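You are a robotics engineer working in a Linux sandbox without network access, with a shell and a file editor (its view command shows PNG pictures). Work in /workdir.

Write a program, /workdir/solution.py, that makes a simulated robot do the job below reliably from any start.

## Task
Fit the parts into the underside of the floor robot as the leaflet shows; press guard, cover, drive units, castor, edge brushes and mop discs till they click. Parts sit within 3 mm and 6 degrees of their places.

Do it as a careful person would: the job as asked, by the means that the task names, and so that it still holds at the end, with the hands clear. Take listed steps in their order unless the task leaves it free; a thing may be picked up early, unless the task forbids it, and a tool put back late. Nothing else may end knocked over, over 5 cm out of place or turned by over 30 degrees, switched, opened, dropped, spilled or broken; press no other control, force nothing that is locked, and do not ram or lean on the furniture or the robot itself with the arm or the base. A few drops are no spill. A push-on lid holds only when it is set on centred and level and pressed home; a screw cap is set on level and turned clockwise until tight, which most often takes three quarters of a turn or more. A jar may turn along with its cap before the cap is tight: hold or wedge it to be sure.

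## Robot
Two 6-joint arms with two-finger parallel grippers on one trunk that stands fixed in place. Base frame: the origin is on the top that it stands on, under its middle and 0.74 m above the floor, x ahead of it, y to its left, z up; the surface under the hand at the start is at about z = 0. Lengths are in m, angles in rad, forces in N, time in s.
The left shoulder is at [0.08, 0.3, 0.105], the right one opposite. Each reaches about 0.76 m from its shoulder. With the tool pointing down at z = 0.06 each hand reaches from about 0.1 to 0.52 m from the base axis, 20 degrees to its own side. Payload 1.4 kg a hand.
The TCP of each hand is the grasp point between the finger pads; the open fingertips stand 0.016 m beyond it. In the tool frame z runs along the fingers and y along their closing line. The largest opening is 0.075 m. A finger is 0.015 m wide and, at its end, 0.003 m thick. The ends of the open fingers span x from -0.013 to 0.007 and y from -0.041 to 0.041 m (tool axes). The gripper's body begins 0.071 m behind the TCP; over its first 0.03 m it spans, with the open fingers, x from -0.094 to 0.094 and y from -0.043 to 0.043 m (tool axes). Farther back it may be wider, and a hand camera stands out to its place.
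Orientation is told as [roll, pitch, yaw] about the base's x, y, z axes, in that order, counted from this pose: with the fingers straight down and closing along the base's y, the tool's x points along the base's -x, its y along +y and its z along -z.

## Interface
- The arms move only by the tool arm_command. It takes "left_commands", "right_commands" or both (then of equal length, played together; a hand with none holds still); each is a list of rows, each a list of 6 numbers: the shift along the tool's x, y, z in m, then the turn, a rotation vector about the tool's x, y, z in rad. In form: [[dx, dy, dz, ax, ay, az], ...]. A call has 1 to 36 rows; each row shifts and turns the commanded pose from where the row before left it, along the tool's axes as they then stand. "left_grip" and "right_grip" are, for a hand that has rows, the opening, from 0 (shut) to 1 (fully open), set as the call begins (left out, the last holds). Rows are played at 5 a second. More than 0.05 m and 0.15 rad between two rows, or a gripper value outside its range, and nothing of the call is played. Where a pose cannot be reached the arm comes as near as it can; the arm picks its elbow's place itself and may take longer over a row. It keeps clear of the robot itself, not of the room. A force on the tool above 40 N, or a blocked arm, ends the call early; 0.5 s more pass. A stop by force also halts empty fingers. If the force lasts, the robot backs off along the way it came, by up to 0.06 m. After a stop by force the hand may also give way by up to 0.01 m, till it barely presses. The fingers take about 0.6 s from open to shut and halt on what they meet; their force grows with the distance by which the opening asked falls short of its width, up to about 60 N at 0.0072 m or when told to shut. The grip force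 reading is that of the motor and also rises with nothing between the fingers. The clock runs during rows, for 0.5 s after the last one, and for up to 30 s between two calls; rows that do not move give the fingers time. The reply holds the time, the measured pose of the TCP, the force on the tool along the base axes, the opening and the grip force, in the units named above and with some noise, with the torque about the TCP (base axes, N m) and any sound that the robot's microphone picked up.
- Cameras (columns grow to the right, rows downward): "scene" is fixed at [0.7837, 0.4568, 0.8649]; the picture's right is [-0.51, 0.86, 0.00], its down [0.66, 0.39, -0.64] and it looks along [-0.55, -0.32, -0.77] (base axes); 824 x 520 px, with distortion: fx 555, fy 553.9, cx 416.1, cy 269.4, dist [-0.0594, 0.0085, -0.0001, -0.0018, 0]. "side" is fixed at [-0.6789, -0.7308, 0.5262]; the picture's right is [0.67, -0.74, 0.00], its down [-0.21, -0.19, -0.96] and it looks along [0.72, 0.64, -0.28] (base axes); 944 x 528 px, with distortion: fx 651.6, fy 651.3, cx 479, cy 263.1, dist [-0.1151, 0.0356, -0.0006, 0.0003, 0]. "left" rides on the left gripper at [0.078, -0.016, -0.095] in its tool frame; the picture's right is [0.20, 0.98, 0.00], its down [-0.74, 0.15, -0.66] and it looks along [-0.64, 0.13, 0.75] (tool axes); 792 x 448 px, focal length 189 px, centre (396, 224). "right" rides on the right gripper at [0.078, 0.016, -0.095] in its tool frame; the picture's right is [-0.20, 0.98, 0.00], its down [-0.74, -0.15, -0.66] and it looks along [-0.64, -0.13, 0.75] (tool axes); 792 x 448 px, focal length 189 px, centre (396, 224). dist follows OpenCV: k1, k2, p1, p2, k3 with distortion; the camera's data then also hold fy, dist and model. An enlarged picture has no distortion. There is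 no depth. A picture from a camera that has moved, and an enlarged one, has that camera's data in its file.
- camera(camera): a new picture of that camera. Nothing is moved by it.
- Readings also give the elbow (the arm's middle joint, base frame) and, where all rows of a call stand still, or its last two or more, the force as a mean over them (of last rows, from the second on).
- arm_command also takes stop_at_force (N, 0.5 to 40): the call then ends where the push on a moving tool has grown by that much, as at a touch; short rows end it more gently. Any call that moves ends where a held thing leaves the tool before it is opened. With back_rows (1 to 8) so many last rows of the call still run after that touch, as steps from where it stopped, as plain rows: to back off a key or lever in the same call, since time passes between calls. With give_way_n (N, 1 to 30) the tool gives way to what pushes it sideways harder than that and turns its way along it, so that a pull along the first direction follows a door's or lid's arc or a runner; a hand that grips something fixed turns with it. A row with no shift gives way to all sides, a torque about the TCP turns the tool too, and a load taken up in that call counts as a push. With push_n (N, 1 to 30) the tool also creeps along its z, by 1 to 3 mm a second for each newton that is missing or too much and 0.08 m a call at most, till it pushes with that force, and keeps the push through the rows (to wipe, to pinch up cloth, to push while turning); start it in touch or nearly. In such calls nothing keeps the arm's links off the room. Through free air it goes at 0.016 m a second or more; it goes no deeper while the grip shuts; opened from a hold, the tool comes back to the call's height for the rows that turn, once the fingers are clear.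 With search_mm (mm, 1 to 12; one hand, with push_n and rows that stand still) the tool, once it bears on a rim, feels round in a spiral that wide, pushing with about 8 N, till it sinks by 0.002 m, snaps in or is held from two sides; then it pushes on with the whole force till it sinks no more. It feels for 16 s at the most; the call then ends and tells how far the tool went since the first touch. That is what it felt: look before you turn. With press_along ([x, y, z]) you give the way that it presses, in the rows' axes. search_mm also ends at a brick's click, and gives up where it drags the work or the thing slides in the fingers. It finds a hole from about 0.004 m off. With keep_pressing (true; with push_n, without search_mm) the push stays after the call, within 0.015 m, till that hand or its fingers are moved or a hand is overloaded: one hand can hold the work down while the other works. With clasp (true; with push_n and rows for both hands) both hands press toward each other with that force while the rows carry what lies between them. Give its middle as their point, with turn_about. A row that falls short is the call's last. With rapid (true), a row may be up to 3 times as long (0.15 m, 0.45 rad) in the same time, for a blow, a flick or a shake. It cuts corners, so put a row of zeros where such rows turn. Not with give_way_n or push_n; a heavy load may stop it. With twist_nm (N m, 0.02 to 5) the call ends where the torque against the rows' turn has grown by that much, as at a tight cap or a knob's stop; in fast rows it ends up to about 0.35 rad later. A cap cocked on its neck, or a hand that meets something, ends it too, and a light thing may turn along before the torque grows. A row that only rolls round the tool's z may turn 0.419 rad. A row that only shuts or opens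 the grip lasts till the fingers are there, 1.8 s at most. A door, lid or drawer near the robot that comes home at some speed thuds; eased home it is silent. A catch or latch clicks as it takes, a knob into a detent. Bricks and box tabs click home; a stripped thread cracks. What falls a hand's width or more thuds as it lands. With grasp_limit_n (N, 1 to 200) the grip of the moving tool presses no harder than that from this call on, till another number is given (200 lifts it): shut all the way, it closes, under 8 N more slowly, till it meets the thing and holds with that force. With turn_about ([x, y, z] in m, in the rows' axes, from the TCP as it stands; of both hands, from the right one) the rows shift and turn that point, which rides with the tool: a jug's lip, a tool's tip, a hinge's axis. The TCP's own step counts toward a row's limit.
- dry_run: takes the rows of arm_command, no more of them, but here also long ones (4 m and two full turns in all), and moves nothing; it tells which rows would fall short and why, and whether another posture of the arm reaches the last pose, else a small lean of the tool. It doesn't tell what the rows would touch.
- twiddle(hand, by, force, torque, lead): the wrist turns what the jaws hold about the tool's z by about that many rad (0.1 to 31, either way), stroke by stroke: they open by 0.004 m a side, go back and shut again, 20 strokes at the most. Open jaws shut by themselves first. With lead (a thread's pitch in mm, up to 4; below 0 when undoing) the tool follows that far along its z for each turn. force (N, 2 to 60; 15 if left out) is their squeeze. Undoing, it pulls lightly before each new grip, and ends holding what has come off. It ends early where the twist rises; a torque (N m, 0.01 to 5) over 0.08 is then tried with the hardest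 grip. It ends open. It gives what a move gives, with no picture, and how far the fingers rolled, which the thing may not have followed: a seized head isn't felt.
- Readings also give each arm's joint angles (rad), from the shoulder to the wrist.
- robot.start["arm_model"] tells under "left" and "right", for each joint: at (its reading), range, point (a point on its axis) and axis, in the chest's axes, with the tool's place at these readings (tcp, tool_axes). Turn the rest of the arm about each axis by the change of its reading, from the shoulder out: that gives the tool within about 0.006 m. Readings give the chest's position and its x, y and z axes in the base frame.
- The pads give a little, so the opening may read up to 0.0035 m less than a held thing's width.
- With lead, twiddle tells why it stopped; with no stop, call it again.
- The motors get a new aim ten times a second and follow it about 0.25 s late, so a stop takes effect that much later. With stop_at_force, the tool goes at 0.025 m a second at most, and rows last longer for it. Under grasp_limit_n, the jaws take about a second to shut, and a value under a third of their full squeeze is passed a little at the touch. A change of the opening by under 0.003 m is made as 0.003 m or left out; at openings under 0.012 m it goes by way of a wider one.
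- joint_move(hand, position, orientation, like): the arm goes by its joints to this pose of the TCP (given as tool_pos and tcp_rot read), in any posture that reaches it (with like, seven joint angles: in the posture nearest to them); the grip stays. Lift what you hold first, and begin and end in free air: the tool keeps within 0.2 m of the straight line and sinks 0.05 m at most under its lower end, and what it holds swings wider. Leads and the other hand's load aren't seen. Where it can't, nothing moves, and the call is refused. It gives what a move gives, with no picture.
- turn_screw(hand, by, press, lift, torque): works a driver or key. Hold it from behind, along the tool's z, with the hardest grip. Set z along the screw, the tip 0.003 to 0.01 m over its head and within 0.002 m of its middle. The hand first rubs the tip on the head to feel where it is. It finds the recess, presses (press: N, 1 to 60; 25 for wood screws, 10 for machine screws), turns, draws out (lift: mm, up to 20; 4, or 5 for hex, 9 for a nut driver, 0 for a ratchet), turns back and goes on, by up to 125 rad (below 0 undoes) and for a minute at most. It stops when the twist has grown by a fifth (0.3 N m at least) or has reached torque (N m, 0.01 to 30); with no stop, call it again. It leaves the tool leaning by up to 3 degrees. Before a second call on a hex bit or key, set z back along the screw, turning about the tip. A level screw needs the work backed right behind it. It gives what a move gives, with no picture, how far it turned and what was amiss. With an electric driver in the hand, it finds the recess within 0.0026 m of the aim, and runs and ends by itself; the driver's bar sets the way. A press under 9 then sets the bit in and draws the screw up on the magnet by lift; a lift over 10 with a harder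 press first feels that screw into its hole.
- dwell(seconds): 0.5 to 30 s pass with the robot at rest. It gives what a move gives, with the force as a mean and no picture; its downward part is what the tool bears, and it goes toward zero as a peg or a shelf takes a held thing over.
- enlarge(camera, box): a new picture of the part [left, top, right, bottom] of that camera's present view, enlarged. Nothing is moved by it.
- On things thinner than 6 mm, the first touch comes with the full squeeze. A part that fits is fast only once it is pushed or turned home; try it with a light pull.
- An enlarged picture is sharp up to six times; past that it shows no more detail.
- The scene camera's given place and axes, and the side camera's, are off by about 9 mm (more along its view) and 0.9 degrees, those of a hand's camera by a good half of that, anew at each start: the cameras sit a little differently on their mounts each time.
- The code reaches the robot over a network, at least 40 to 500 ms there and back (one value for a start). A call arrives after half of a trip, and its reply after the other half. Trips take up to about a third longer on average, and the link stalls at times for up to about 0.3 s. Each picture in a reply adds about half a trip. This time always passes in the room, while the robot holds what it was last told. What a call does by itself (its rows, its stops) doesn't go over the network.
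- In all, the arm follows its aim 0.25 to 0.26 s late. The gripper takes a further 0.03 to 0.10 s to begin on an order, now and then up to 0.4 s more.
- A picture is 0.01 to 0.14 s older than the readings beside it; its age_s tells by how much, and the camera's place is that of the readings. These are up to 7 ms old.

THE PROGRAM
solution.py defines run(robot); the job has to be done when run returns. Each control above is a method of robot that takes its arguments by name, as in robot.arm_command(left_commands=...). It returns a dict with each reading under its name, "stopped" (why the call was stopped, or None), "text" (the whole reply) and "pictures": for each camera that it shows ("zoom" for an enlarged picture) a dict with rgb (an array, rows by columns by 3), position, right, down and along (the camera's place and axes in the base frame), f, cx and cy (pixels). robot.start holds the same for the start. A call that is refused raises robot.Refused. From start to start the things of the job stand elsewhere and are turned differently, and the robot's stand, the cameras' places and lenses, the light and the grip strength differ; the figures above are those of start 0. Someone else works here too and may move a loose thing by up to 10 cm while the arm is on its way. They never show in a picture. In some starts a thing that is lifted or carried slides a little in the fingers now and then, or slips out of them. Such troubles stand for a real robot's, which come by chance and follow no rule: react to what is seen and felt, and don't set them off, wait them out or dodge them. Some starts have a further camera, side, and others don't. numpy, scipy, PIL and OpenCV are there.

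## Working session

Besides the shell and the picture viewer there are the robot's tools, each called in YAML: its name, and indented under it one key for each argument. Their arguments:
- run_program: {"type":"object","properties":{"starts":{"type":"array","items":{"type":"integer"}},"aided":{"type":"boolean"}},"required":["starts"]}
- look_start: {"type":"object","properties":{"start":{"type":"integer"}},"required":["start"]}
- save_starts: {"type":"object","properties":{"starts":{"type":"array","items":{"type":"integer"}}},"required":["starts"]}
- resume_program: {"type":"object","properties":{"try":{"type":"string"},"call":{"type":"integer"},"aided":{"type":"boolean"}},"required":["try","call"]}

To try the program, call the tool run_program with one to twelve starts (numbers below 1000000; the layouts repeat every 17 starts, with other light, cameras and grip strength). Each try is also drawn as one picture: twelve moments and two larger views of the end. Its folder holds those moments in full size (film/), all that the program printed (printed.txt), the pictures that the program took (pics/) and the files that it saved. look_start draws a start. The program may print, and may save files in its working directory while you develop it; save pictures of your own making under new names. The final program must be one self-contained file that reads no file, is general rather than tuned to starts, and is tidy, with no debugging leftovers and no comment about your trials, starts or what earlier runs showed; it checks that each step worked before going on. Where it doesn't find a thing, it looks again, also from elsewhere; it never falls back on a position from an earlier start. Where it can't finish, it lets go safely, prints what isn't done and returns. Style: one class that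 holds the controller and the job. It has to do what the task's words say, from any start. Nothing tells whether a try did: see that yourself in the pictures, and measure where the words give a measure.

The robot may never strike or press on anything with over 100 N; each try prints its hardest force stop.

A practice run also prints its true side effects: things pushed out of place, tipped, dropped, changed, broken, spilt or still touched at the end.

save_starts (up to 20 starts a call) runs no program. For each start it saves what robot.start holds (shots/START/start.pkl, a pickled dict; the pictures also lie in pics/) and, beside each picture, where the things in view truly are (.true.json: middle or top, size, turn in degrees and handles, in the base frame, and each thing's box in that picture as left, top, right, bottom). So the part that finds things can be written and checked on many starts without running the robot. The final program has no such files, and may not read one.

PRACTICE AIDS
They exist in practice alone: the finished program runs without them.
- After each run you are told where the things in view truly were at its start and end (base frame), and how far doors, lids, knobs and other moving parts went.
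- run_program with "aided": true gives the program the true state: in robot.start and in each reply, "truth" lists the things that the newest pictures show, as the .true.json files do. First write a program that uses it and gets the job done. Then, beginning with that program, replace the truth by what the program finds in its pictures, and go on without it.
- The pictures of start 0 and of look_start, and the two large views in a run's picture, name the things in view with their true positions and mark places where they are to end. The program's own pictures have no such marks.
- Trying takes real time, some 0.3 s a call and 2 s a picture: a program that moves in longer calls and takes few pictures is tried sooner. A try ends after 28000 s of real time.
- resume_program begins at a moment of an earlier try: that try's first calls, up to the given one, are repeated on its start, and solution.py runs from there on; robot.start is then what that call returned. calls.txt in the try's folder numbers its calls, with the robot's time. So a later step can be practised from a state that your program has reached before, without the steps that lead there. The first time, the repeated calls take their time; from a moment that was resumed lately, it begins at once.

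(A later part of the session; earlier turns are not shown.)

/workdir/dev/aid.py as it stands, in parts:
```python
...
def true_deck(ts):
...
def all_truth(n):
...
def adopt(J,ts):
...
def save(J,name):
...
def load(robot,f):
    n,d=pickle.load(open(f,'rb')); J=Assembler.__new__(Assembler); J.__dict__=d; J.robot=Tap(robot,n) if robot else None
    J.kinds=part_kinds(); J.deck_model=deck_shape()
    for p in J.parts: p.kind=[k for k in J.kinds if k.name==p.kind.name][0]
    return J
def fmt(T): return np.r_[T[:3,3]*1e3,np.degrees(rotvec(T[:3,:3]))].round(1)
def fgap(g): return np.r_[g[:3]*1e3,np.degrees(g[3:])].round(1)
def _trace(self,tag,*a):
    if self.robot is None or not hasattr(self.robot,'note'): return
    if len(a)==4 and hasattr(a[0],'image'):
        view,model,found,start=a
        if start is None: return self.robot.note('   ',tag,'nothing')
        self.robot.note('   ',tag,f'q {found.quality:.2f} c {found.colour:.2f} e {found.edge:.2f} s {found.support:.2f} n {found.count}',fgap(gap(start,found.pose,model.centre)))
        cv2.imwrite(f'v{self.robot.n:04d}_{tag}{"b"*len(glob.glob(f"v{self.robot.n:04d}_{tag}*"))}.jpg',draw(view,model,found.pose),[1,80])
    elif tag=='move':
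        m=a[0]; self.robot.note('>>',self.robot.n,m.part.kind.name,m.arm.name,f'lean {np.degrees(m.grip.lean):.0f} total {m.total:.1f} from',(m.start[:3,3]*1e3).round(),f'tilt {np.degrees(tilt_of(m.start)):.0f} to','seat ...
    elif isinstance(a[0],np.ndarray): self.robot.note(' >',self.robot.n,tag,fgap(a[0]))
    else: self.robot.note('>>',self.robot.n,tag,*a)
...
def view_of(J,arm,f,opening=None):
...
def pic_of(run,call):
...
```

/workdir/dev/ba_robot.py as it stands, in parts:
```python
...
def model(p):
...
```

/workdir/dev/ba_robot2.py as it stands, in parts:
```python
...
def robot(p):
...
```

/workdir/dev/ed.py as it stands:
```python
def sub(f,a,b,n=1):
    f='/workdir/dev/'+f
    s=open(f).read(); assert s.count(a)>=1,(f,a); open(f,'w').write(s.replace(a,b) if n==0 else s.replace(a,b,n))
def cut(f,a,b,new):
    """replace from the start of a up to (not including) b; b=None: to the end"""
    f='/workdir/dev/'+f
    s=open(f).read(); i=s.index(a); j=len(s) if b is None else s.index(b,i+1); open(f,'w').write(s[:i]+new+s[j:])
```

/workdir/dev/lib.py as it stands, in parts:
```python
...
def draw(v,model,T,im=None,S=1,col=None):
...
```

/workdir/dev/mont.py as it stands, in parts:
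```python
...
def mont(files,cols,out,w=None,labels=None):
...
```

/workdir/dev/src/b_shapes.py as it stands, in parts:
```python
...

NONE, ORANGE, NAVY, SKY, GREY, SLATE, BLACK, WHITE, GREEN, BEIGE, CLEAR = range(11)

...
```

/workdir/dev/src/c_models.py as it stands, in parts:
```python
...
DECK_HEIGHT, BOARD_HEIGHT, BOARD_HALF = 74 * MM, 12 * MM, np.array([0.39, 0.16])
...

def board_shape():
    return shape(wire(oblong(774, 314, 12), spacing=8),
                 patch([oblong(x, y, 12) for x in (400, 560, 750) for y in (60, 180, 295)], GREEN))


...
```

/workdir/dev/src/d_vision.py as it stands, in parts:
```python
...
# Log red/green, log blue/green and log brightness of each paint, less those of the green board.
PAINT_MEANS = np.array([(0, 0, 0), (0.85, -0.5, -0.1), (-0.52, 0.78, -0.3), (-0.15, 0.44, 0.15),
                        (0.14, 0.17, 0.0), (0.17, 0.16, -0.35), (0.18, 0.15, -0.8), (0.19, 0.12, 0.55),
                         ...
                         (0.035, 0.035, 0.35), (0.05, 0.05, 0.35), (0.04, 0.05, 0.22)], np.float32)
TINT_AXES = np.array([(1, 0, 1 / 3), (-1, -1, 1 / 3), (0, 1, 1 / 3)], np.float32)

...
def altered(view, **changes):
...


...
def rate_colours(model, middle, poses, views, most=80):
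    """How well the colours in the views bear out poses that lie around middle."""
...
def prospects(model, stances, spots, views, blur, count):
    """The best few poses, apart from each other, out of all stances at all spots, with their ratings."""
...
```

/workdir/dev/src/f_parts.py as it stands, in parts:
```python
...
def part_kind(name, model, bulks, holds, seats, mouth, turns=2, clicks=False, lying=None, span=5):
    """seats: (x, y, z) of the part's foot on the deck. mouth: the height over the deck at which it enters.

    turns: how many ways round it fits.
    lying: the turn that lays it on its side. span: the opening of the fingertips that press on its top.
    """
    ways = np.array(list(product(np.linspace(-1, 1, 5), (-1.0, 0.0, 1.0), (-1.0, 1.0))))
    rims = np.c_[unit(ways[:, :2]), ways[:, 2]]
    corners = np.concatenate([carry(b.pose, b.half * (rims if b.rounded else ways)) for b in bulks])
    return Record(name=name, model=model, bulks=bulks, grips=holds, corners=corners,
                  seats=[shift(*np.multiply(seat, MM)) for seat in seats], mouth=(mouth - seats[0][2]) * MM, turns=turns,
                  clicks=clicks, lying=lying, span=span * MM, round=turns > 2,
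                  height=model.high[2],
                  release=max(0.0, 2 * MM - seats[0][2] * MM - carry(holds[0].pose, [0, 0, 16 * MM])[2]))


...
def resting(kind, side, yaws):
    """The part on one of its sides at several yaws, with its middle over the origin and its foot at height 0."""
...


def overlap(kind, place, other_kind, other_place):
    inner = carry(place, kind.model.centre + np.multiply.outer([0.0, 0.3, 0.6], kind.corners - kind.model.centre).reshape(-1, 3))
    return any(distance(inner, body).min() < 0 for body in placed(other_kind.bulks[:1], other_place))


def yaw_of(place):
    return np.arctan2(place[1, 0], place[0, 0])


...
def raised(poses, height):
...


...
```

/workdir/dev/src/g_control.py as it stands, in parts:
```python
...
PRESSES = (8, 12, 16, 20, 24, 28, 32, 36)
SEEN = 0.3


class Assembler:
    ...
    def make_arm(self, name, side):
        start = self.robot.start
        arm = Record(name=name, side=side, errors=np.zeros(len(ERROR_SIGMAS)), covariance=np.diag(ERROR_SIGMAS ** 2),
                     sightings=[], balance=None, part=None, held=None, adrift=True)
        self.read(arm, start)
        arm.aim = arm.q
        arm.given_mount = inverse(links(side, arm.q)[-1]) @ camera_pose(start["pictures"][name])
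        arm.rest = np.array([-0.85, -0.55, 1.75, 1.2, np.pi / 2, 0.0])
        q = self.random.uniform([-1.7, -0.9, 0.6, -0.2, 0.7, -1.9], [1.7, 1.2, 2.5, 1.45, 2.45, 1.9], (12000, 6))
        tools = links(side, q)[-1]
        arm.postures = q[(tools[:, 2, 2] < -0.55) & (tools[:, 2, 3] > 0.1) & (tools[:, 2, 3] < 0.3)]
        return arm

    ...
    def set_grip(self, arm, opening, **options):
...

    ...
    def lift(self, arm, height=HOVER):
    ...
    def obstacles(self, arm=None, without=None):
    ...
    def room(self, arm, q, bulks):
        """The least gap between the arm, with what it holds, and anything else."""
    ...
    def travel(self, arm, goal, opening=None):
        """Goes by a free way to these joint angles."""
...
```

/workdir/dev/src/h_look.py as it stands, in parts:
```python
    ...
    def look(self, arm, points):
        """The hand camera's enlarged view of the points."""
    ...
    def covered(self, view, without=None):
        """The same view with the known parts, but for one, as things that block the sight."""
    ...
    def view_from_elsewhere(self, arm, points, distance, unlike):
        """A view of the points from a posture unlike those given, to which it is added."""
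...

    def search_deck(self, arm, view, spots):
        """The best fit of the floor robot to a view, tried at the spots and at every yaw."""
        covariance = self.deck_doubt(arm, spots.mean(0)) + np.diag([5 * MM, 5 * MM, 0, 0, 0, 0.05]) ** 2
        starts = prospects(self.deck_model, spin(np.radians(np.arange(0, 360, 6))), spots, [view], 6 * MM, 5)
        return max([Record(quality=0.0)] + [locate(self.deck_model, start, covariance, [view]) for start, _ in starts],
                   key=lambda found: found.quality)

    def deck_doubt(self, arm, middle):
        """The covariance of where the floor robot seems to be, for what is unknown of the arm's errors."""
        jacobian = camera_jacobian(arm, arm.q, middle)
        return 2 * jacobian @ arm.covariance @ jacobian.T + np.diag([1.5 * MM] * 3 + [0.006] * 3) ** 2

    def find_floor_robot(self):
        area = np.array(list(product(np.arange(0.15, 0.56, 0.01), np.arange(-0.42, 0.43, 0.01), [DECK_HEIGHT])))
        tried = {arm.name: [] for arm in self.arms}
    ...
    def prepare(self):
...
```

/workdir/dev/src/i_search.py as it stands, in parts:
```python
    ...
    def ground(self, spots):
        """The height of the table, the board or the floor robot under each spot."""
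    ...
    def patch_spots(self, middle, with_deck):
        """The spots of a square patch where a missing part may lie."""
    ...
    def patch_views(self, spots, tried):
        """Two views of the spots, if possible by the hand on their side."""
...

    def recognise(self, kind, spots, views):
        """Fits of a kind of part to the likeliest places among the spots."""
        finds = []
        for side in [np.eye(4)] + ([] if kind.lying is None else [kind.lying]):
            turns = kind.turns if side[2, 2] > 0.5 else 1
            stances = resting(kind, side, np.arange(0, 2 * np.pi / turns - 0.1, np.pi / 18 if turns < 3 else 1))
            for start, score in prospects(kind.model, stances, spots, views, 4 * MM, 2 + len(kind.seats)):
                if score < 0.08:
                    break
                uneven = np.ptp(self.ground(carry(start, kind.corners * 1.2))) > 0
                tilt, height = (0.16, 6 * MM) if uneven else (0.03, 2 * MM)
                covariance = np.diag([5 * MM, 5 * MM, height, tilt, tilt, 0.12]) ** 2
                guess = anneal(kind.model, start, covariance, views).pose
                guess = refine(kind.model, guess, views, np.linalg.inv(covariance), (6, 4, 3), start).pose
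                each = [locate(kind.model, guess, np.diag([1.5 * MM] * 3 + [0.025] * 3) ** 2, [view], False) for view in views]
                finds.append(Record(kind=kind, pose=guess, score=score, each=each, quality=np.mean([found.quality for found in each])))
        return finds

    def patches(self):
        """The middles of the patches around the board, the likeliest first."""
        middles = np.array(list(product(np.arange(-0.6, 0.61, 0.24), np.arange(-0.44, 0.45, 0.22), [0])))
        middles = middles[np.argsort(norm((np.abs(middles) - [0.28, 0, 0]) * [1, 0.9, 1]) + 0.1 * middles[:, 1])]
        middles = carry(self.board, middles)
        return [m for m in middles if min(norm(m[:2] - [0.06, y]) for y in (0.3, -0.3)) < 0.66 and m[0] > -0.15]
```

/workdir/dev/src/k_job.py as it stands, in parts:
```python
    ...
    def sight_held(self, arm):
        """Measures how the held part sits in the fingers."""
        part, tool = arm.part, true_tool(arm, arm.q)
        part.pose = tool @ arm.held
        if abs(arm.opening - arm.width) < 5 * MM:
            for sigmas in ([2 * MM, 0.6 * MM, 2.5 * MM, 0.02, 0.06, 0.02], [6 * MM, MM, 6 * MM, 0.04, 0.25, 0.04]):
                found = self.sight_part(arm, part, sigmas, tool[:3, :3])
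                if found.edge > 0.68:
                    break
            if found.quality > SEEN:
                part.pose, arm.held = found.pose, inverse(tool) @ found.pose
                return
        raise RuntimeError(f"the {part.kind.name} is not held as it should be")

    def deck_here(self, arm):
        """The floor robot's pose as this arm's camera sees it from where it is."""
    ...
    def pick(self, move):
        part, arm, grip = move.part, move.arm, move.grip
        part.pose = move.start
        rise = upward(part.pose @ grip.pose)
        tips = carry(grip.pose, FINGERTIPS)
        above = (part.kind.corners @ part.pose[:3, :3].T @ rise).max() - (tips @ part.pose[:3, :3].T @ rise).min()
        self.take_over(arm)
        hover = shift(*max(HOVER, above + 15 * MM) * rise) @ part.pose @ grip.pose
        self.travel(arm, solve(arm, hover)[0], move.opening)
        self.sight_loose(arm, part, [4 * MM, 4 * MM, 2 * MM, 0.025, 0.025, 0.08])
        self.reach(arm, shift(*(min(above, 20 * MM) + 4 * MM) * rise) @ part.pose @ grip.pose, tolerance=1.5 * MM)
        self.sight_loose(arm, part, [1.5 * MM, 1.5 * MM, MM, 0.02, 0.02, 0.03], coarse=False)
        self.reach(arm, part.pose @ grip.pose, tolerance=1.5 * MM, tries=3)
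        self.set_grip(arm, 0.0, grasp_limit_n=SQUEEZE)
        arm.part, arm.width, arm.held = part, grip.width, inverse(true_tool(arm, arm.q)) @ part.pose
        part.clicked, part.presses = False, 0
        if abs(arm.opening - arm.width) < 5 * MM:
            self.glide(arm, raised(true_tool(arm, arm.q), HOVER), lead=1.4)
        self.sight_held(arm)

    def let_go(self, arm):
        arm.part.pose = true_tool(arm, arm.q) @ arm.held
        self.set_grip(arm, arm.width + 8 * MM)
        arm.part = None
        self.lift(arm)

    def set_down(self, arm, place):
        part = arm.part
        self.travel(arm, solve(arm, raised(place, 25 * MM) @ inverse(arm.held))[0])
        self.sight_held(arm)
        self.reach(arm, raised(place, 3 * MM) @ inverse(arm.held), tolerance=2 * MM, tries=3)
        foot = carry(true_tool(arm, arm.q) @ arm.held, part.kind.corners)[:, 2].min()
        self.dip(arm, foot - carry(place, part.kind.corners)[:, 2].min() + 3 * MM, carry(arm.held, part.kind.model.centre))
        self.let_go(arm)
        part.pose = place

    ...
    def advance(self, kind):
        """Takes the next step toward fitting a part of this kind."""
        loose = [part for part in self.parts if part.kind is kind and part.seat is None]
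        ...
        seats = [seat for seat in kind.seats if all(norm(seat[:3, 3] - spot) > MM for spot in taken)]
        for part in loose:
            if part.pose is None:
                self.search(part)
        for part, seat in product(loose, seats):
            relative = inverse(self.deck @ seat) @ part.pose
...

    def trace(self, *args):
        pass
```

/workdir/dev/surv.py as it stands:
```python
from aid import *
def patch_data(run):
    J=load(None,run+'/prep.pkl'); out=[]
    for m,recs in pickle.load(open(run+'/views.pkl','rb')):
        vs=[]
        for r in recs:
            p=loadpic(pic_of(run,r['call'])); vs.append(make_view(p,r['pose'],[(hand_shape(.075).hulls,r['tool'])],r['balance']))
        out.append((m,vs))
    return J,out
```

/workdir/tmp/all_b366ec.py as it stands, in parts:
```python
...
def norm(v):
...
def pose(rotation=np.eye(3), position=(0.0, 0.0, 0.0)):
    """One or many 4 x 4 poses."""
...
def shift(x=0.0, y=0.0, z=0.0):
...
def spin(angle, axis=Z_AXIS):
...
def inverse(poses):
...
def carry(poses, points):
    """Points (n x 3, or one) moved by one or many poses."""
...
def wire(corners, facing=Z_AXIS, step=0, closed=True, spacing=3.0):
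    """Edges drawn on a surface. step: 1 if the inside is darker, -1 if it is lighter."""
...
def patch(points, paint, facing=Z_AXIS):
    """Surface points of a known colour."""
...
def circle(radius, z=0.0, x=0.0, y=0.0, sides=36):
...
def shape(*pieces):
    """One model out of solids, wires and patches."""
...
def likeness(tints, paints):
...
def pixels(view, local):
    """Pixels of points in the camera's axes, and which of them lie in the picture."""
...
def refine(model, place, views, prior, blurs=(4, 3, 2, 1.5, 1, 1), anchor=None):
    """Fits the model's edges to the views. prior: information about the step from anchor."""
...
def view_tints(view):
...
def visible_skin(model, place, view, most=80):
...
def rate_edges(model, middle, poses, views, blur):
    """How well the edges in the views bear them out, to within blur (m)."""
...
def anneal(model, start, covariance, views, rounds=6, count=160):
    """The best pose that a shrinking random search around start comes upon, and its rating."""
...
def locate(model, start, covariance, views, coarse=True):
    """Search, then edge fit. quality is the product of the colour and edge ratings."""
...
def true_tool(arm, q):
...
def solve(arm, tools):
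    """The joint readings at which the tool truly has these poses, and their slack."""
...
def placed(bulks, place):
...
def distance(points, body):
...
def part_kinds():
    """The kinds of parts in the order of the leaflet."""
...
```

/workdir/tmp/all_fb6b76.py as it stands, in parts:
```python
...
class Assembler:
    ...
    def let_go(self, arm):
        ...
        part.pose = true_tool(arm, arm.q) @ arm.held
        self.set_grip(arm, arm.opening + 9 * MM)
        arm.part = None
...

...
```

View /workdir/tmp/m1.png

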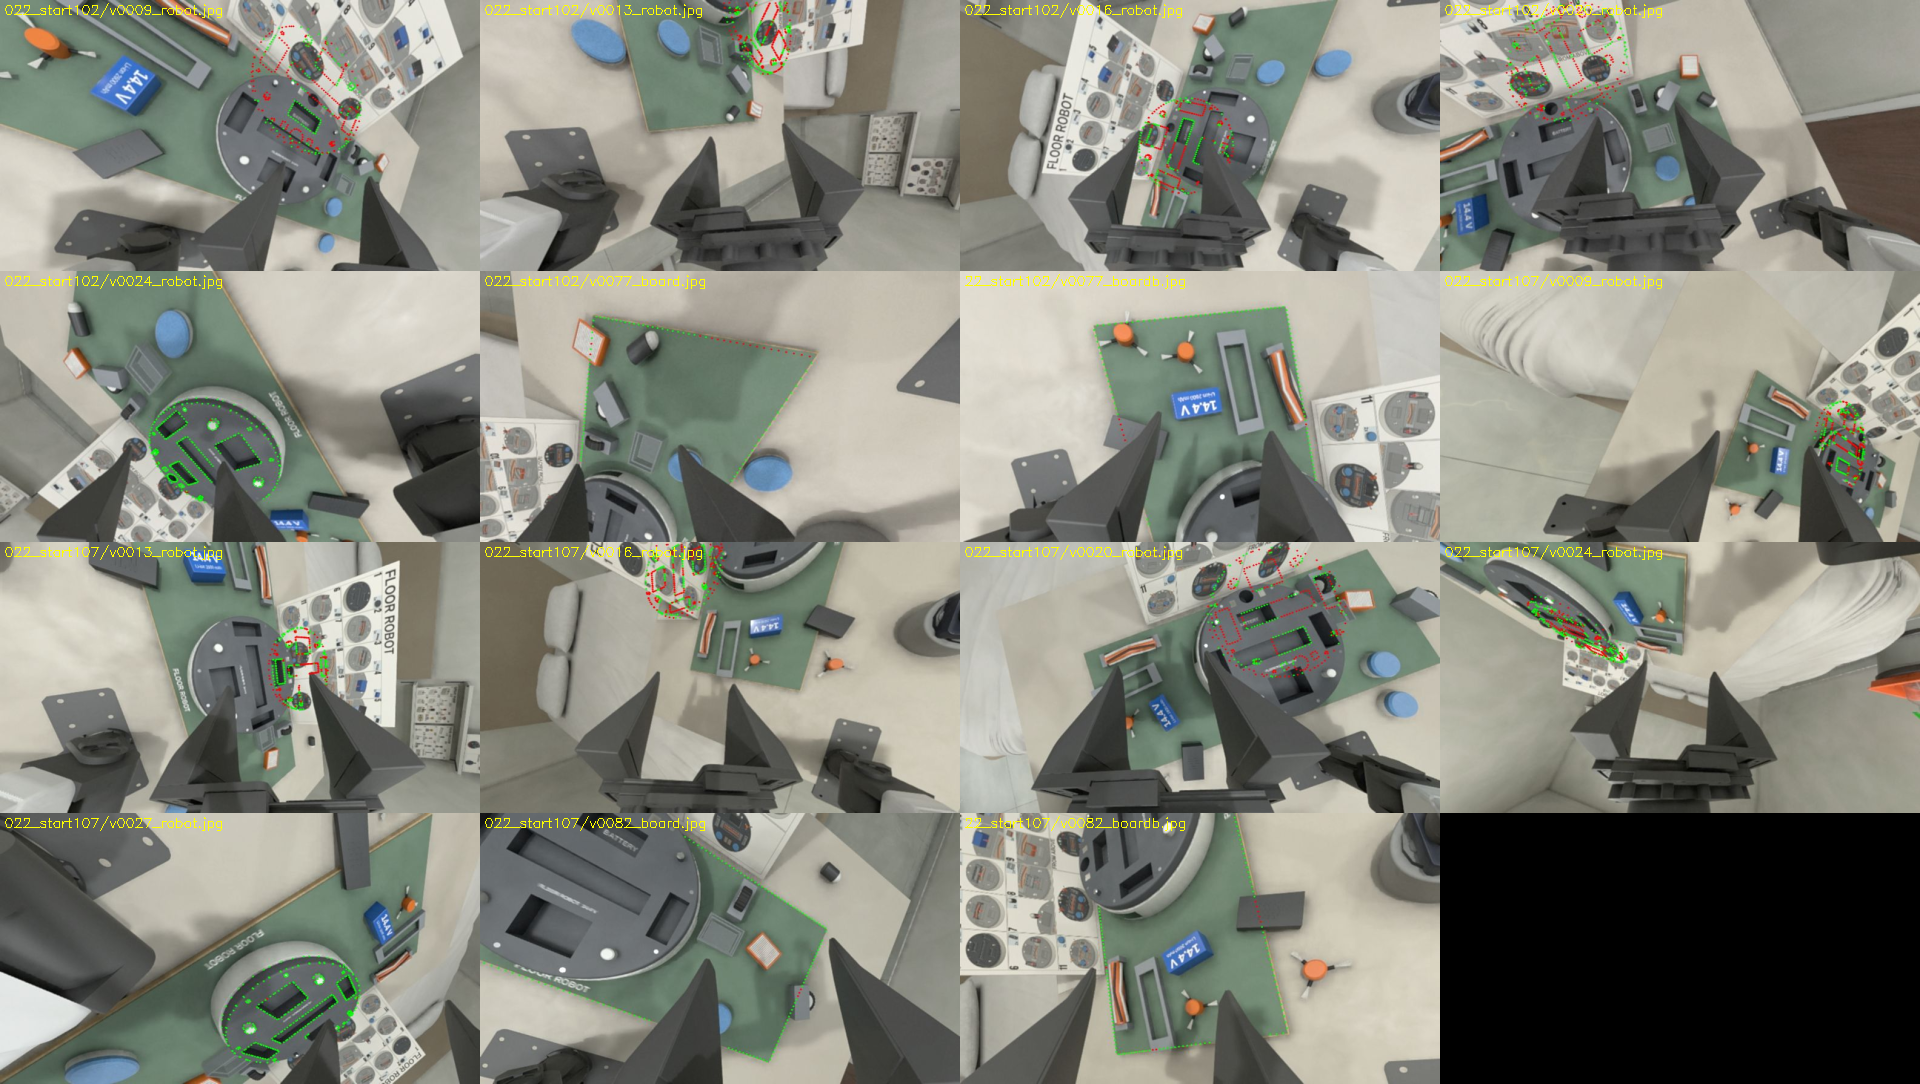

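```bash
cd /workdir/dev; cat > t.py <<'E'
from surv import *
import collections
S=collections.defaultdict(list)
for run in sorted(glob.glob('/workdir/runs/02[12]_start*')):
    if not os.path.exists(run+'/views.pkl'): continue
    n=int(run.split('start')[1]); J,D=patch_data(run); adopt(J,all_truth(n))
    for m,vs in D:
        for v in vs:
            v.blockers.append((J.deck_model.hulls,J.deck))
            for p in J.parts+[Record(kind=Record(name='deck',model=J.deck_model),pose=J.deck)]:
                if not pixels(v,carry(inverse(v.pose),p.pose[:3,3]))[1] and p.kind.name!='deck': continue
                if norm(p.pose[:3,3]-v.pose[:3,3])>.42: continue
                w=J.covered(v,p)
                if p.kind.name=='deck': w.blockers=[b for b in w.blockers if b[0] is not J.deck_model.hulls]
                f=locate(p.kind.model,p.pose,np.diag([.004,.004,.002,.03,.03,.05])**2,[w])
                if f.edge<.7 or f.count<30: continue
                pts,pa=visible_skin(p.kind.model,f.pose,w,300); u,i=pixels(v,carry(inverse(v.pose)@f.pose,pts)); u=u[i].round().astype(int); T=view_tints(v)[u[:,1],u[:,0]]
                for k in set(pa[i]): S[k,p.kind.name].append((n,T[pa[i]==k]))
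            v.cache.clear()
pickle.dump(S,open('/workdir/tmp/paints.pkl','wb'))
for (k,name),L in sorted(S.items()):
    T=np.concatenate([t for _,t in L]); m=np.median(T,0); s=np.percentile(np.abs(T-m),68,0)
    print(k,f'{name:14}',len(L),m,s,'model',PAINT_MEANS[k],PAINT_SIGMAS[k],'like',likeness(T,k).mean().round(2))
E
time python t.py
```

```text
1 brush roller   19 [ 0.66 -0.1   0.12] [0.27 0.23 0.48] model [ 0.85 -0.5  -0.1 ] [0.14 0.22 0.5 ] like 0.39
1 edge brush     63 [ 0.87 -0.42  0.21] [0.07 0.19 0.34] model [ 0.85 -0.5  -0.1 ] [0.14 0.22 0.5 ] like 0.68
1 filter         44 [ 0.78 -0.29 -0.01] [0.12 0.18 0.39] model [ 0.85 -0.5  -0.1 ] [0.14 0.22 0.5 ] like 0.59
2 battery        47 [-0.22  0.64  0.16] [0.28 0.2  0.61] model [-0.52  0.78 -0.3 ] [0.18 0.16 0.5 ] like 0.4
3 mop disc       81 [-0.17  0.45  0.17] [0.06 0.04 0.2 ] model [-0.15  0.44  0.15] [0.09 0.07 0.35] like 0.73
4 brush roller   21 [0.17 0.19 0.27] [0.03 0.02 0.25] model [0.14 0.17 0.  ] [0.05 0.05 0.42] like 0.66
4 drive unit     53 [ 0.14  0.16 -0.25] [0.03 0.04 0.42] model [0.14 0.17 0.  ] [0.05 0.05 0.42] like 0.66
4 roller guard   50 [0.16 0.19 0.39] [0.01 0.01 0.26] model [0.14 0.17 0.  ] [0.05 0.05 0.42] like 0.67
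5 battery cover  31 [ 0.18  0.18 -0.2 ] [0.01 0.01 0.25] model [ 0.17  0.16 -0.35] [0.05 0.05 0.28] like 0.7
5 deck           74 [ 0.17  0.2  -0.07] [0.01 0.01 0.19] model [ 0.17  0.16 -0.35] [0.05 0.05 0.28] like 0.6
6 brush roller   21 [ 0.35  0.11 -0.46] [0.16 0.07 0.22] model [ 0.18  0.15 -0.8 ] [0.05 0.05 0.38] like 0.23
6 castor         21 [ 0.14  0.11 -0.79] [0.08 0.06 0.35] model [ 0.18  0.15 -0.8 ] [0.05 0.05 0.38] like 0.47
6 drive unit     52 [ 0.18  0.16 -0.84] [0.02 0.02 0.25] model [ 0.18  0.15 -0.8 ] [0.05 0.05 0.38] like 0.79
7 brush roller   21 [0.21 0.11 0.55] [0.04 0.01 0.23] model [0.19 0.12 0.55] [0.04 0.04 0.35] like 0.62
7 castor         21 [0.19 0.11 0.44] [0.03 0.03 0.3 ] model [0.19 0.12 0.55] [0.04 0.04 0.35] like 0.71
7 deck           42 [0.19 0.14 0.84] [0.01 0.01 0.25] model [0.19 0.12 0.55] [0.04 0.04 0.35] like 0.69
7 drive unit     37 [0.19 0.14 0.28] [0.01 0.02 0.47] model [0.19 0.12 0.55] [0.04 0.04 0.35] like 0.71
7 mop disc       53 [ 0.15  0.09 -0.11] [0.06 0.03 0.22] model [0.19 0.12 0.55] [0.04 0.04 0.35] like 0.3
8 deck           74 [ 0.01  0.01 -0.14] [0.02 0.02 0.23] model [ 0.   0.  -0.1] [0.04 0.04 0.35] like 0.74
10 dust box       40 [ 0.1   0.13 -0.01] [0.04 0.04 0.2 ] model [0.11 0.14 0.05] [0.04 0.05 0.22] like 0.65
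real	1m23.333s
user	1m22.394s
sys	0m0.699s
```

```bash
cd /workdir/dev; python - <<'E'
from ed import *
cut('src/d_vision.py','PAINT_MEANS =','TINT_AXES','''PAINT_MEANS = np.array([(0, 0, 0), (0.82, -0.37, 0.05), (-0.36, 0.7, -0.05), (-0.16, 0.45, 0.16),
                        (0.15, 0.18, 0.1), (0.175, 0.19, -0.17), (0.18, 0.15, -0.78), (0.19, 0.12, 0.5),
                        (0, 0, -0.1), (0.105, 0.135, 0.02)], np.float32)
PAINT_SIGMAS = np.array([(99, 99, 99), (0.16, 0.24, 0.5), (0.27, 0.2, 0.6), (0.09, 0.07, 0.33),
                         (0.04, 0.04, 0.45), (0.035, 0.03, 0.28), (0.055, 0.05, 0.36), (0.04, 0.035, 0.42),
                         (0.035, 0.035, 0.35), (0.04, 0.05, 0.22)], np.float32)
''')
sub('src/b_shapes.py','GREEN, BEIGE, CLEAR = range(11)','GREEN, CLEAR = range(10)')
E
cat > t.py <<'E'
from surv import *
ims=[]
area = np.array(list(product(np.arange(0.15, 0.56, 0.01), np.arange(-0.42, 0.43, 0.01), [DECK_HEIGHT])))
for n,calls in ((102,[9,13,16,20,24]),(107,[9,13,16,20,24,27])):
    run=f'/workdir/runs/022_start{n}'; J=load(None,run+'/prep.pkl'); D=true_deck(all_truth(n))
    for a in J.arms: a.errors=a.errors*0; a.covariance=np.diag(ERROR_SIGMAS**2)
    for i,c in enumerate(calls):
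        a=J.arms[i%2]; v=view_of(J,a,pic_of(run,c)); a.q=v.q; spots=area[area[:,1]*a.side>-.1]
        col=rate_colours(J.deck_model,shift(*spots.mean(0)),pose(position=spots),[altered(v,blockers=[])],30)
        st=prospects(J.deck_model, spin(np.radians(np.arange(0, 360, 6))), spots, [v], 6 * MM, 5)
        f=J.search_deck(a,v,spots); t=locate(J.deck_model,D,J.deck_doubt(a,D[:3,3]),[v])
        print(n,c,'colpeak',((spots[col.argmax()]-D[:3,3])*1e3).round()[:2],col.max().round(2),'pros',[(int(norm(p[:3,3]-D[:3,3])*1e3),round(float(s),2)) for p,s in st[:3]],'q',round(f.quality,2),'true',round(t.quality,2),fgap(gap(D,t.pose)))
E
time python t.py
```

```text
102 9 colpeak [-3. 30.] 0.54 pros [(10, 0.51), (26, 0.35), (111, 0.34)] q 0.77 true 0.77 [  2.9  13.8 -12.1   2.8   1.7  -0.4]
102 13 colpeak [ 167. -130.] 0.47 pros [(168, 0.27), (173, 0.26), (183, 0.26)] q 0.21 true 0.13 [ 63.9 -69.2 -10.9   1.7   1.4  -7.9]
102 16 colpeak [87. 20.] 0.51 pros [(69, 0.33), (69, 0.32), (104, 0.32)] q 0.73 true 0.73 [ -6.7   1.7 -12.2  -0.3   3.2  -0.5]
102 20 colpeak [117. -90.] 0.41 pros [(163, 0.32), (203, 0.3), (212, 0.29)] q 0.18 true 0.7 [ 14.4 -11.    5.8   0.9  -0.7  -1.9]
102 24 colpeak [147. -40.] 0.53 pros [(21, 0.54), (21, 0.41), (75, 0.36)] q 0.75 true 0.75 [ 6.5 21.5 -6.2  2.   1.7 -0.4]
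107 9 colpeak [107. 210.] 0.37 pros [(236, 0.25), (241, 0.22), (196, 0.22)] q 0.17 true 0.64 [36.3 -1.2 42.3 -4.4 -0.8  4.7]
107 13 colpeak [ 87. -90.] 0.53 pros [(40, 0.35), (96, 0.34), (101, 0.32)] q 0.4 true 0.73 [-3.7 -5.6 14.8 -1.6 -0.4  0.4]
107 16 colpeak [-113.  650.] 0.46 pros [(196, 0.25), (211, 0.24), (239, 0.24)] q 0.14 true 0.19 [  9.4 -14.9 -53.    5.6   2.2   7.1]
107 20 colpeak [ 77. -30.] 0.48 pros [(89, 0.33), (141, 0.32), (83, 0.31)] q 0.19 true 0.71 [-3.4  0.3 24.2 -1.  -0.7  1. ]
107 24 colpeak [ 37. 240.] 0.45 pros [(174, 0.31), (176, 0.31), (151, 0.3)] q 0.35 true 0.59 [39.9  9.4 24.6 -2.8  0.8  5. ]
107 27 colpeak [ 47. -50.] 0.53 pros [(17, 0.48), (17, 0.32), (82, 0.32)] q 0.73 true 0.73 [-1.8  3.3 21.1 -0.5 -1.4  0.4]
real	0m27.367s
user	0m27.065s
sys	0m0.239s
```

```bash
cd /workdir/dev; cat > t.py <<'E'
from surv import *
area = np.array(list(product(np.arange(0.15, 0.56, 0.01), np.arange(-0.42, 0.43, 0.01), [DECK_HEIGHT])))
disc=shape(wire(circle(136,sides=72),step=1),patch([circle(r,sides=24) for r in (45,90,115,128)],SLATE))
def sd(J,arm,view,spots):
    cov=J.deck_doubt(arm,spots.mean(0)); out=[]
    st=prospects(disc,np.eye(4)[None],spots,[view],10*MM,6)
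    A=[anneal(disc,s,J.deck_doubt(arm,s[:3,3]),[view],5) for s,_ in st]; A.sort(key=lambda a:-a.score)
    for a in A[:2]:
        turned=a.pose@spin(np.radians(np.arange(0,360,4)))
        sc=rate_edges(J.deck_model,a.pose,turned,[view],3*MM)
        peaks=np.flatnonzero((sc>=np.roll(sc,1))&(sc>=np.roll(sc,-1)))
        out+=[locate(J.deck_model,turned[k],np.diag([.008]*3+[.03,.03,.05])**2,[view]) for k in peaks[np.argsort(-sc[peaks])[:3]]]
    return max(out,key=lambda f:f.quality),st,A
for n,calls in ((102,[9,13,16,20,24]),(107,[9,13,16,20,24,27])):
    run=f'/workdir/runs/022_start{n}'; J=load(None,run+'/prep.pkl'); D=true_deck(all_truth(n))
    for a in J.arms: a.errors=a.errors*0; a.covariance=np.diag(ERROR_SIGMAS**2)
    for i,c in enumerate(calls):
        a=J.arms[i%2]; v=view_of(J,a,pic_of(run,c)); a.q=v.q; spots=area[area[:,1]*a.side>-.1]
        f,st,A=sd(J,a,v,spots)
        print(n,c,'pros',[(int(norm(p[:3,3]-D[:3,3])*1e3),round(float(s),2)) for p,s in st[:3]],[(int(norm(a.pose[:3,3]-D[:3,3])*1e3),round(float(a.score),2)) for a in A[:3]],'q',round(f.quality,2))
E
time python t.py
```

```text
102 9 pros [(20, 0.59), (17, 0.48), (22, 0.45)] [(21, 0.87), (20, 0.86), (20, 0.86)] q 0.77
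102 13 pros [(584, 0.1), (252, 0.09), (92, 0.09)] [(135, 0.46), (606, 0.44), (103, 0.43)] q 0.23
102 16 pros [(2, 0.52), (30, 0.43), (34, 0.4)] [(16, 0.85), (15, 0.84), (15, 0.84)] q 0.73
102 20 pros [(92, 0.33), (83, 0.27), (90, 0.27)] [(18, 0.87), (19, 0.86), (18, 0.86)] q 0.7
102 24 pros [(20, 0.59), (10, 0.44), (43, 0.38)] [(23, 0.85), (19, 0.85), (24, 0.85)] q 0.75
107 9 pros [(188, 0.11), (151, 0.11), (168, 0.11)] [(62, 0.8), (62, 0.8), (52, 0.79)] q 0.64
107 13 pros [(19, 0.6), (16, 0.53), (48, 0.42)] [(15, 0.85), (15, 0.84), (14, 0.84)] q 0.73
107 16 pros [(582, 0.16), (630, 0.16), (658, 0.13)] [(575, 0.48), (642, 0.47), (645, 0.4)] q 0.1
107 20 pros [(34, 0.59), (32, 0.53), (17, 0.47)] [(27, 0.83), (21, 0.83), (21, 0.83)] q 0.71
107 24 pros [(151, 0.22), (188, 0.21), (131, 0.2)] [(45, 0.78), (44, 0.77), (44, 0.77)] q 0.59
107 27 pros [(17, 0.56), (48, 0.5), (42, 0.48)] [(19, 0.84), (19, 0.83), (18, 0.83)] q 0.73
real	0m14.066s
user	0m13.831s
sys	0m0.216s
```

```bash
cd /workdir/dev; python - <<'E'
from ed import *
cut('src/h_look.py','    def search_deck(','    def deck_doubt(','''    def search_deck(self, arm, view, spots):
        """The best fit of the floor robot to a view: first of its round outline, then at every yaw."""
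        disc, fits = disc_shape(), [Record(quality=0.0)]
        discs = [anneal(disc, start, self.deck_doubt(arm, start[:3, 3]) + np.diag([5 * MM] * 2 + [0] * 4) ** 2, [view], 5)
                 for start, _ in prospects(disc, np.eye(4)[None], spots, [view], 10 * MM, 6)]
        for best in sorted(discs, key=lambda found: -found.score)[:2]:
            turned = best.pose @ spin(np.radians(np.arange(0, 360, 4)))
            scores = rate_edges(self.deck_model, best.pose, turned, [view], 3 * MM)
            peaks = np.flatnonzero((scores >= np.roll(scores, 1)) & (scores >= np.roll(scores, -1)))
            fits += [locate(self.deck_model, turned[k], np.diag([8 * MM] * 3 + [0.03, 0.03, 0.05]) ** 2, [view])
                     for k in peaks[np.argsort(-scores[peaks])[:3]]]
        return max(fits, key=lambda found: found.quality)

''')
sub('src/c_models.py','def board_shape():','''def disc_shape():
    return shape(wire(circle(136, sides=72), step=1), patch([circle(r, sides=24) for r in (45, 90, 115, 128)], SLATE))


def board_shape():''')
cut('src/i_search.py','    def recognise(','    def patches(','''    def recognise(self, spots, views, missing, finds):
        """Adds to finds the fits of the missing parts to the likeliest places among the spots."""
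        starts = []
        for kind in self.kinds:
            for side in kind.sides if any(part.kind is kind for part in missing) else ():
                turns = kind.turns if abs(side[2, 2]) > 0.5 else 1
                stances = resting(kind, side, np.arange(0, 2 * np.pi / turns - 0.1, np.pi / 18 if turns < 3 else 1))
                starts += [Record(kind=kind, pose=start, score=score) for start, score in
                           prospects(kind.model, stances, spots, views, 4 * MM, 2 + len(kind.seats)) if score > 0.08]
        for start in sorted(starts, key=lambda start: -start.score):
            kind, sure = start.kind, [find for _, find in self.allot(missing, finds) if find.quality > SURE]
            wanted = sum(part.kind is kind for part in missing) - sum(find.kind is kind for find in sure)
            if not wanted or any(overlap(start, find) for find in sure):
                continue
            uneven = np.ptp(self.ground(carry(start.pose, kind.corners * 1.2))) > 0 or start.pose[2, 3] > DECK_HEIGHT - MM
            tilt, height = (0.16, 6 * MM) if uneven else (0.03, 2 * MM)
            covariance = np.diag([5 * MM, 5 * MM, height, tilt, tilt, 0.12]) ** 2
            guess = anneal(kind.model, start.pose, covariance, views)
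            if guess.score > 0.4:
                place = refine(kind.model, guess.pose, views, np.linalg.inv(covariance), (6, 4, 3), start.pose).pose
                each = [locate(kind.model, place, np.diag([1.5 * MM] * 3 + [0.025] * 3) ** 2, [view], False) for view in views]
                finds.append(Record(kind=kind, pose=place, quality=np.mean([found.quality for found in each]), score=guess.score))

    def allot(self, missing, finds):
        """Pairs of a missing part and the best find of its kind that nothing else lies on."""
        pairs, taken = [], [part for part in self.parts if part.pose is not None and part.seat is None]
        for find in sorted(finds, key=lambda find: -find.quality):
            vacant = [part for part in missing if part.kind is find.kind and all(part is not other for other, _ in pairs)]
            if vacant and find.quality > SEEN and not any(overlap(find, other) for other in taken):
                pairs.append((vacant[0], find))
                taken.append(find)
        return pairs

    def confirm(self, find, tried):
        """Settles a doubtful find by a closer look."""
        find.quality = 0.0
        for arm in self.arms[::1 if find.pose[1, 3] > 0 else -1]:
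            with suppress(RuntimeError):
                view = self.covered(self.view_from_elsewhere(arm, carry(find.pose, find.kind.corners), 0.2, tried))
                view.blockers.append((self.deck_model.hulls, self.deck))
                found = locate(find.kind.model, find.pose, np.diag([3 * MM] * 3 + [0.05] * 3) ** 2, [view])
                self.trace("confirm", view, find.kind.model, found, find.pose)
                if found.quality > 0.44:
                    find.pose, find.quality = found.pose, max(found.quality, SURE + 0.01)
                return

    def search(self):
        """Looks over the table, patch by patch and twice if need be, until no part is missing."""
        missing = [part for part in self.parts if part.pose is None]
        lasts = [part.last[:3, 3] * [1, 1, 0] for part in missing if part.last is not None]
        middles = sorted(lasts + self.patches(), key=lambda middle: min([norm(middle - last) for last in lasts], default=0))
        tried, finds = [], []
        for number, middle in enumerate(lasts + 2 * middles):
            spots = self.patch_spots(middle, bool(lasts))
            views = self.patch_views(spots, tried) if len(spots) > 30 else []
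            if views:
                self.recognise(spots, views, missing, finds)
            self.trace("patch", number, middle.round(2), len(views), [(f.kind.name[:9], round(float(f.quality), 2)) for _, f in self.allot(missing, finds)])
            while True:
                pairs = self.allot(missing, finds)
                doubtful = [find for _, find in pairs if find.quality <= SURE]
                if not doubtful or (len(pairs) < len(missing) and number < len(middles)):
                    break
                self.confirm(doubtful[-1], tried)
            if len(pairs) == len(missing):
                break
        for part, find in pairs:
            part.pose, part.last = find.pose, None
            self.trace("found", part.kind.name, fmt(part.pose), round(find.quality, 2))
        for part in missing:
            if part.pose is None:
                raise RuntimeError(f"a {part.kind.name} was not found")

''')
cut('src/f_parts.py','def overlap(','def yaw_of(','''def overlap(one, other):
    """Whether two things, each with a kind and a pose, take up the same space."""
    middle = one.kind.model.centre
    core = middle + np.multiply.outer([0.0, 0.3, 0.6], one.kind.corners[:30] - middle).reshape(-1, 3)
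    return distance(carry(one.pose, core), placed(other.kind.bulks, other.pose)[0]).min() < 0


''')
sub('src/f_parts.py','clicks=clicks, lying=lying,','clicks=clicks, lying=lying, sides=[np.eye(4)] + ([] if lying is None else [lying]),')
sub('src/g_control.py','SEEN = 0.3\n','SEEN, SURE = 0.3, 0.56\n')
sub('src/k_job.py','''        for part in loose:
            if part.pose is None:
                self.search(part)
''','')
sub('src/k_job.py','''        part.clicked, part.presses = False, 0
''','''        arm.origin, part.clicked, part.presses = part.pose, False, 0
''')
sub('src/k_job.py','''    def set_down(self, arm, place):
        part = arm.part
        self.travel(arm, solve(arm, raised(place, 25 * MM) @ inverse(arm.held))[0])
        self.sight_held(arm)
''','''    def holds(self, arm):
        return abs(arm.opening - arm.width) < 5 * MM

    def set_down(self, arm, place):
        part = arm.part
        self.travel(arm, solve(arm, raised(place, 25 * MM) @ inverse(arm.held))[0])
        with suppress(RuntimeError):
            self.sight_held(arm)
        if not self.holds(arm):
            raise RuntimeError(f"the {part.kind.name} has slipped out of the fingers")
''')
sub('src/k_job.py','if abs(arm.opening - arm.width) < 5 * MM:','if self.holds(arm):',0)
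sub('src/k_job.py','self.set_grip(arm, arm.width + 8 * MM)','self.set_grip(arm, arm.opening + 9 * MM)')
sub('src/g_control.py','part=None, held=None, adrift=True)','part=None, held=None, width=0.0, origin=None, adrift=True)')
sub('src/k_job.py','''    def trace(self''','''    # -------------------------------------------------------- the job

    def free_hand(self, arm):
        """Puts back what the hand still holds and lifts the hand clear."""
        part = arm.part
        if part is not None:
            self.set_grip(arm, 0.0)
            part.pose = true_tool(arm, arm.q) @ arm.held
            if arm.opening > 8 * MM and norm(gap(part.pose, arm.origin)[:3]) > 8 * MM:
                arm.width = arm.opening
                if self.room(arm, arm.q, self.obstacles(arm, part)) < 8 * MM:
                    self.lift(arm, 30 * MM)
                self.set_down(arm, arm.origin)
            else:
                self.let_go(arm)
            part.last, part.pose = part.pose, None
        elif self.room(arm, arm.q, self.obstacles(arm)) < 10 * MM:
            self.lift(arm)

    def recover(self):
        """Frees the hands and makes sure of where the floor robot is."""
        for arm in self.arms:
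            self.free_hand(arm)
        arm = min(self.arms, key=lambda arm: abs(self.deck[1, 3] - 0.3 * arm.side) + 0.2 * (norm(arm.q - arm.rest) < 0.15))
        try:
            self.view_from_elsewhere(arm, carry(self.deck, circle(0.11, sides=12)), 0.25, [])
            self.deck_here(arm)
        except RuntimeError:
            self.find_floor_robot()

    def fit_all(self, kind):
        troubled = False
        for _ in range(8 + 8 * len(kind.seats)):
            if all(part.seat is not None for part in self.parts if part.kind is kind):
                return
            try:
                if troubled:
                    self.recover()
                troubled = False
                if any(part.pose is None for part in self.parts):
                    self.search()
                self.advance(kind)
            except RuntimeError as trouble:
                print(f"Trying again: {trouble}.")
                self.trace("TROUBLE", trouble)
                troubled = True
            self.trace("checkpoint")
        raise RuntimeError(f"the {kind.name} could not be fitted")

    def withdraw(self):
        for arm in sorted(self.arms, key=lambda arm: -norm(arm.q - arm.rest)):
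            for _ in range(2):
                with suppress(RuntimeError, self.robot.Refused):
                    self.free_hand(arm)
                    self.travel(arm, arm.rest)
                    break

    def run(self):
        try:
            self.prepare()
            for kind in self.kinds:
                self.fit_all(kind)
        except (RuntimeError, self.robot.Refused) as trouble:
            print(f"Stopping: {trouble}.")
        self.withdraw()
        undone = [part.kind.name for part in self.parts if part.seat is None]
        print("Not fitted: " + ", ".join(undone) + "." if undone else "All parts are fitted.")

    def trace(self''')
sub('aid.py','''    elif tag=='move':''','''    elif tag=='checkpoint': save(self,f'c{self.robot.n}')
    elif tag=='move':''')
sub('aid.py',"elif isinstance(a[0],np.ndarray):","elif isinstance(a[0],np.ndarray) and len(a)==1:")
E
cat > t2.py <<'E'
from surv import *
import sys
for run in sys.argv[1:]:
    n=int(run.split('start')[1]); J,D=patch_data(run); P=[Record(kind=k,pose=None,seat=None) for k in J.kinds for _ in k.seats]; B=J.board; adopt(J,all_truth(n)); TP=J.parts; J.parts=P; J.board=B
    t0=time.time(); F=[]; order=J.patches(); D.sort(key=lambda d:np.argmin([norm(d[0]-m) for m in order])); done=None
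    for i,(m,vs) in enumerate(D):
        vs=vs[:2]
        for v in vs: v.blockers.append((J.deck_model.hulls,J.deck))
        J.recognise(J.patch_spots(m,False),vs,P,F)
        for v in vs: v.cache.clear()
        A=J.allot(P,F)
        if len(A)==13 and min(f.quality for _,f in A)>SURE: break
    out=[]
    for p in TP:
        k=p.kind; g=[f for _,f in A if f.kind is k and norm(gap(f.pose,p.pose,k.model.centre)[:3])<.014]
        out.append(f'{k.name[-6:]} {g[0].quality:.2f}/{g[0].score:.2f}' if g else k.name+' MISS')
    bad=sorted([(round(float(f.quality),2),f.kind.name) for f in F if not any(f.kind is p.kind and norm(gap(f.pose,p.pose,f.kind.model.centre)[:3])<.03 for p in TP)])[::-1][:3]
    print(n,'time',round(time.time()-t0),'patches',i+1,len(F),*sorted(out),bad)
E
python t2.py /workdir/runs/021_start10[346] & python t2.py /workdir/runs/022* > /workdir/tmp/o2; wait; cat /workdir/tmp/o2
```

```text
102 time 59 patches 12 37  brush 0.64/0.81  brush 0.72/0.83  cover 0.73/0.69  guard 0.76/0.80 attery 0.60/0.70 castor 0.60/0.73 e unit 0.60/0.71 e unit 0.64/0.80 filter 0.69/0.66 p disc 0.69/0.78 p disc 0.71/0.81 roller 0.47/0.58 st box 0.69/0.77 [(0.39, 'battery cover'), (0.38, 'battery cover'), (0.26, 'brush roller')]
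107 time 52 patches 12 42  brush 0.68/0.75  brush 0.71/0.81  cover 0.71/0.73  guard 0.69/0.77 attery 0.63/0.72 brush roller MISS castor 0.75/0.81 e unit 0.62/0.78 e unit 0.65/0.76 filter 0.70/0.74 p disc 0.68/0.79 p disc 0.77/0.81 st box 0.59/0.72 [(0.39, 'castor'), (0.36, 'castor'), (0.33, 'edge brush')]Traceback (most recent call last):
  File "/workdir/dev/t2.py", line 9, in <module>
    J.recognise(J.patch_spots(m,False),vs,P,F)
                ~~~~~~~~~~~~~^^^^^^^^^
  File "/workdir/dev/../tmp/all_fb48d8.py", line 1275, in patch_spots
    taken = [body for body in self.obstacles() if body.half[2] > 10 * MM]
                              ~~~~~~~~~~~~~~^^
  File "/workdir/dev/../tmp/all_fb48d8.py", line 1032, in obstacles
    bulks = placed(STAND_BULKS, self.stand)
                                ^^^^^^^^^^
AttributeError: 'Assembler' object has no attribute 'stand'. Did you mean: 'stands'?
```

```bash
cd /workdir/dev; python - <<'E'
from ed import *
sub('aid.py',"J.kinds=part_kinds(); J.deck_model","J.__dict__.setdefault('stand',np.eye(4)); J.kinds=part_kinds(); J.deck_model")
E
cat > t.py <<'E'
from surv import *
ims=[]
for run in ['/workdir/runs/022_start107','/workdir/runs/022_start102','/workdir/runs/021_start103']:
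    n=int(run.split('start')[1]); J,D=patch_data(run); P=J.parts; adopt(J,all_truth(n)); p=[p for p in J.parts if p.kind.name=='brush roller'][0]; k=p.kind; J.parts=[]
    m,vs=min(D,key=lambda d:np.abs(d[0]-p.pose[:3,3])[:2].max()); vs=vs[:2]
    st=resting(k,np.eye(4),np.arange(36)*np.pi/18)
    print(n,m,p.pose[:3,3],[(fgap(gap(p.pose,s))[[0,1,5]],round(float(sc),2)) for s,sc in prospects(k.model,st,J.patch_spots(m,False),vs,.004,3)])
    for v in vs:
        f=locate(k.model,p.pose,np.diag([.004,.004,.002,.03,.03,.05])**2,[v]); g=locate(k.model,p.pose@spin(np.pi),np.diag([.004,.004,.002,.03,.03,.05])**2,[v])
        print('   ',round(f.colour,2),round(f.edge,2),fgap(gap(p.pose,f.pose)),'flip',round(g.colour,2),round(g.edge,2))
        im=draw(v,k.model,f.pose,S=3); u=pixels(v,carry(inverse(v.pose)@f.pose,k.model.centre))[0]*3; x,y=np.clip(u-[330,250],0,None).astype(int); ims.append(cv2.resize(im[y:y+500,x:x+660],(660,500)))
mont(ims,3,'/workdir/tmp/m1.png',600)
E
python t.py
```

```text
107 [0.55 0.13 0.  ] [0.45 0.04 0.01] [(array([ 75.9, -28.9,  79.5]), 0.11), (array([ 83.9, -20.9, -30.5]), 0.1), (array([  75.9,  -28.9, -100.5]), 0.1)]
    0.45 0.76 [-4.3  3.4 -4.5  2.   0.2 -0. ] flip 0.3 0.72
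    0.46 0.61 [-3.9  1.6 -2.2  0.6 -0.3 -0.1] flip 0.25 0.6
102 [0.56 0.55 0.  ] [0.46 0.44 0.01] [(array([109.8, 127.6, -90.7]), 0.09), (array([109.8, 111.6,  99.3]), 0.08), (array([ 117.8,  103.6, -100.7]), 0.07)]
    0.55 0.69 [-0.4  1.7 -1.1 -1.   1.   0.2] flip 0.27 0.62
    0.56 0.84 [-2.6  3.2 -2.3  1.6  0.3 -0. ] flip 0.37 0.75
103 [0.56 0.23 0.  ] [0.5  0.19 0.01] [(array([10.5, -6. ,  9. ]), 0.19), (array([ 10.5,  -6. , 178.4]), 0.15), (array([ 10.5,  -6. , -21. ]), 0.14)]
    0.56 0.67 [-4.  -0.2 -4.8 -2.2 -0.6 -1.1] flip 0.29 0.64
    0.56 0.68 [ 0.1  0.3 -2.3 -1.3 -1.4 -0.9] flip 0.26 0.62
```

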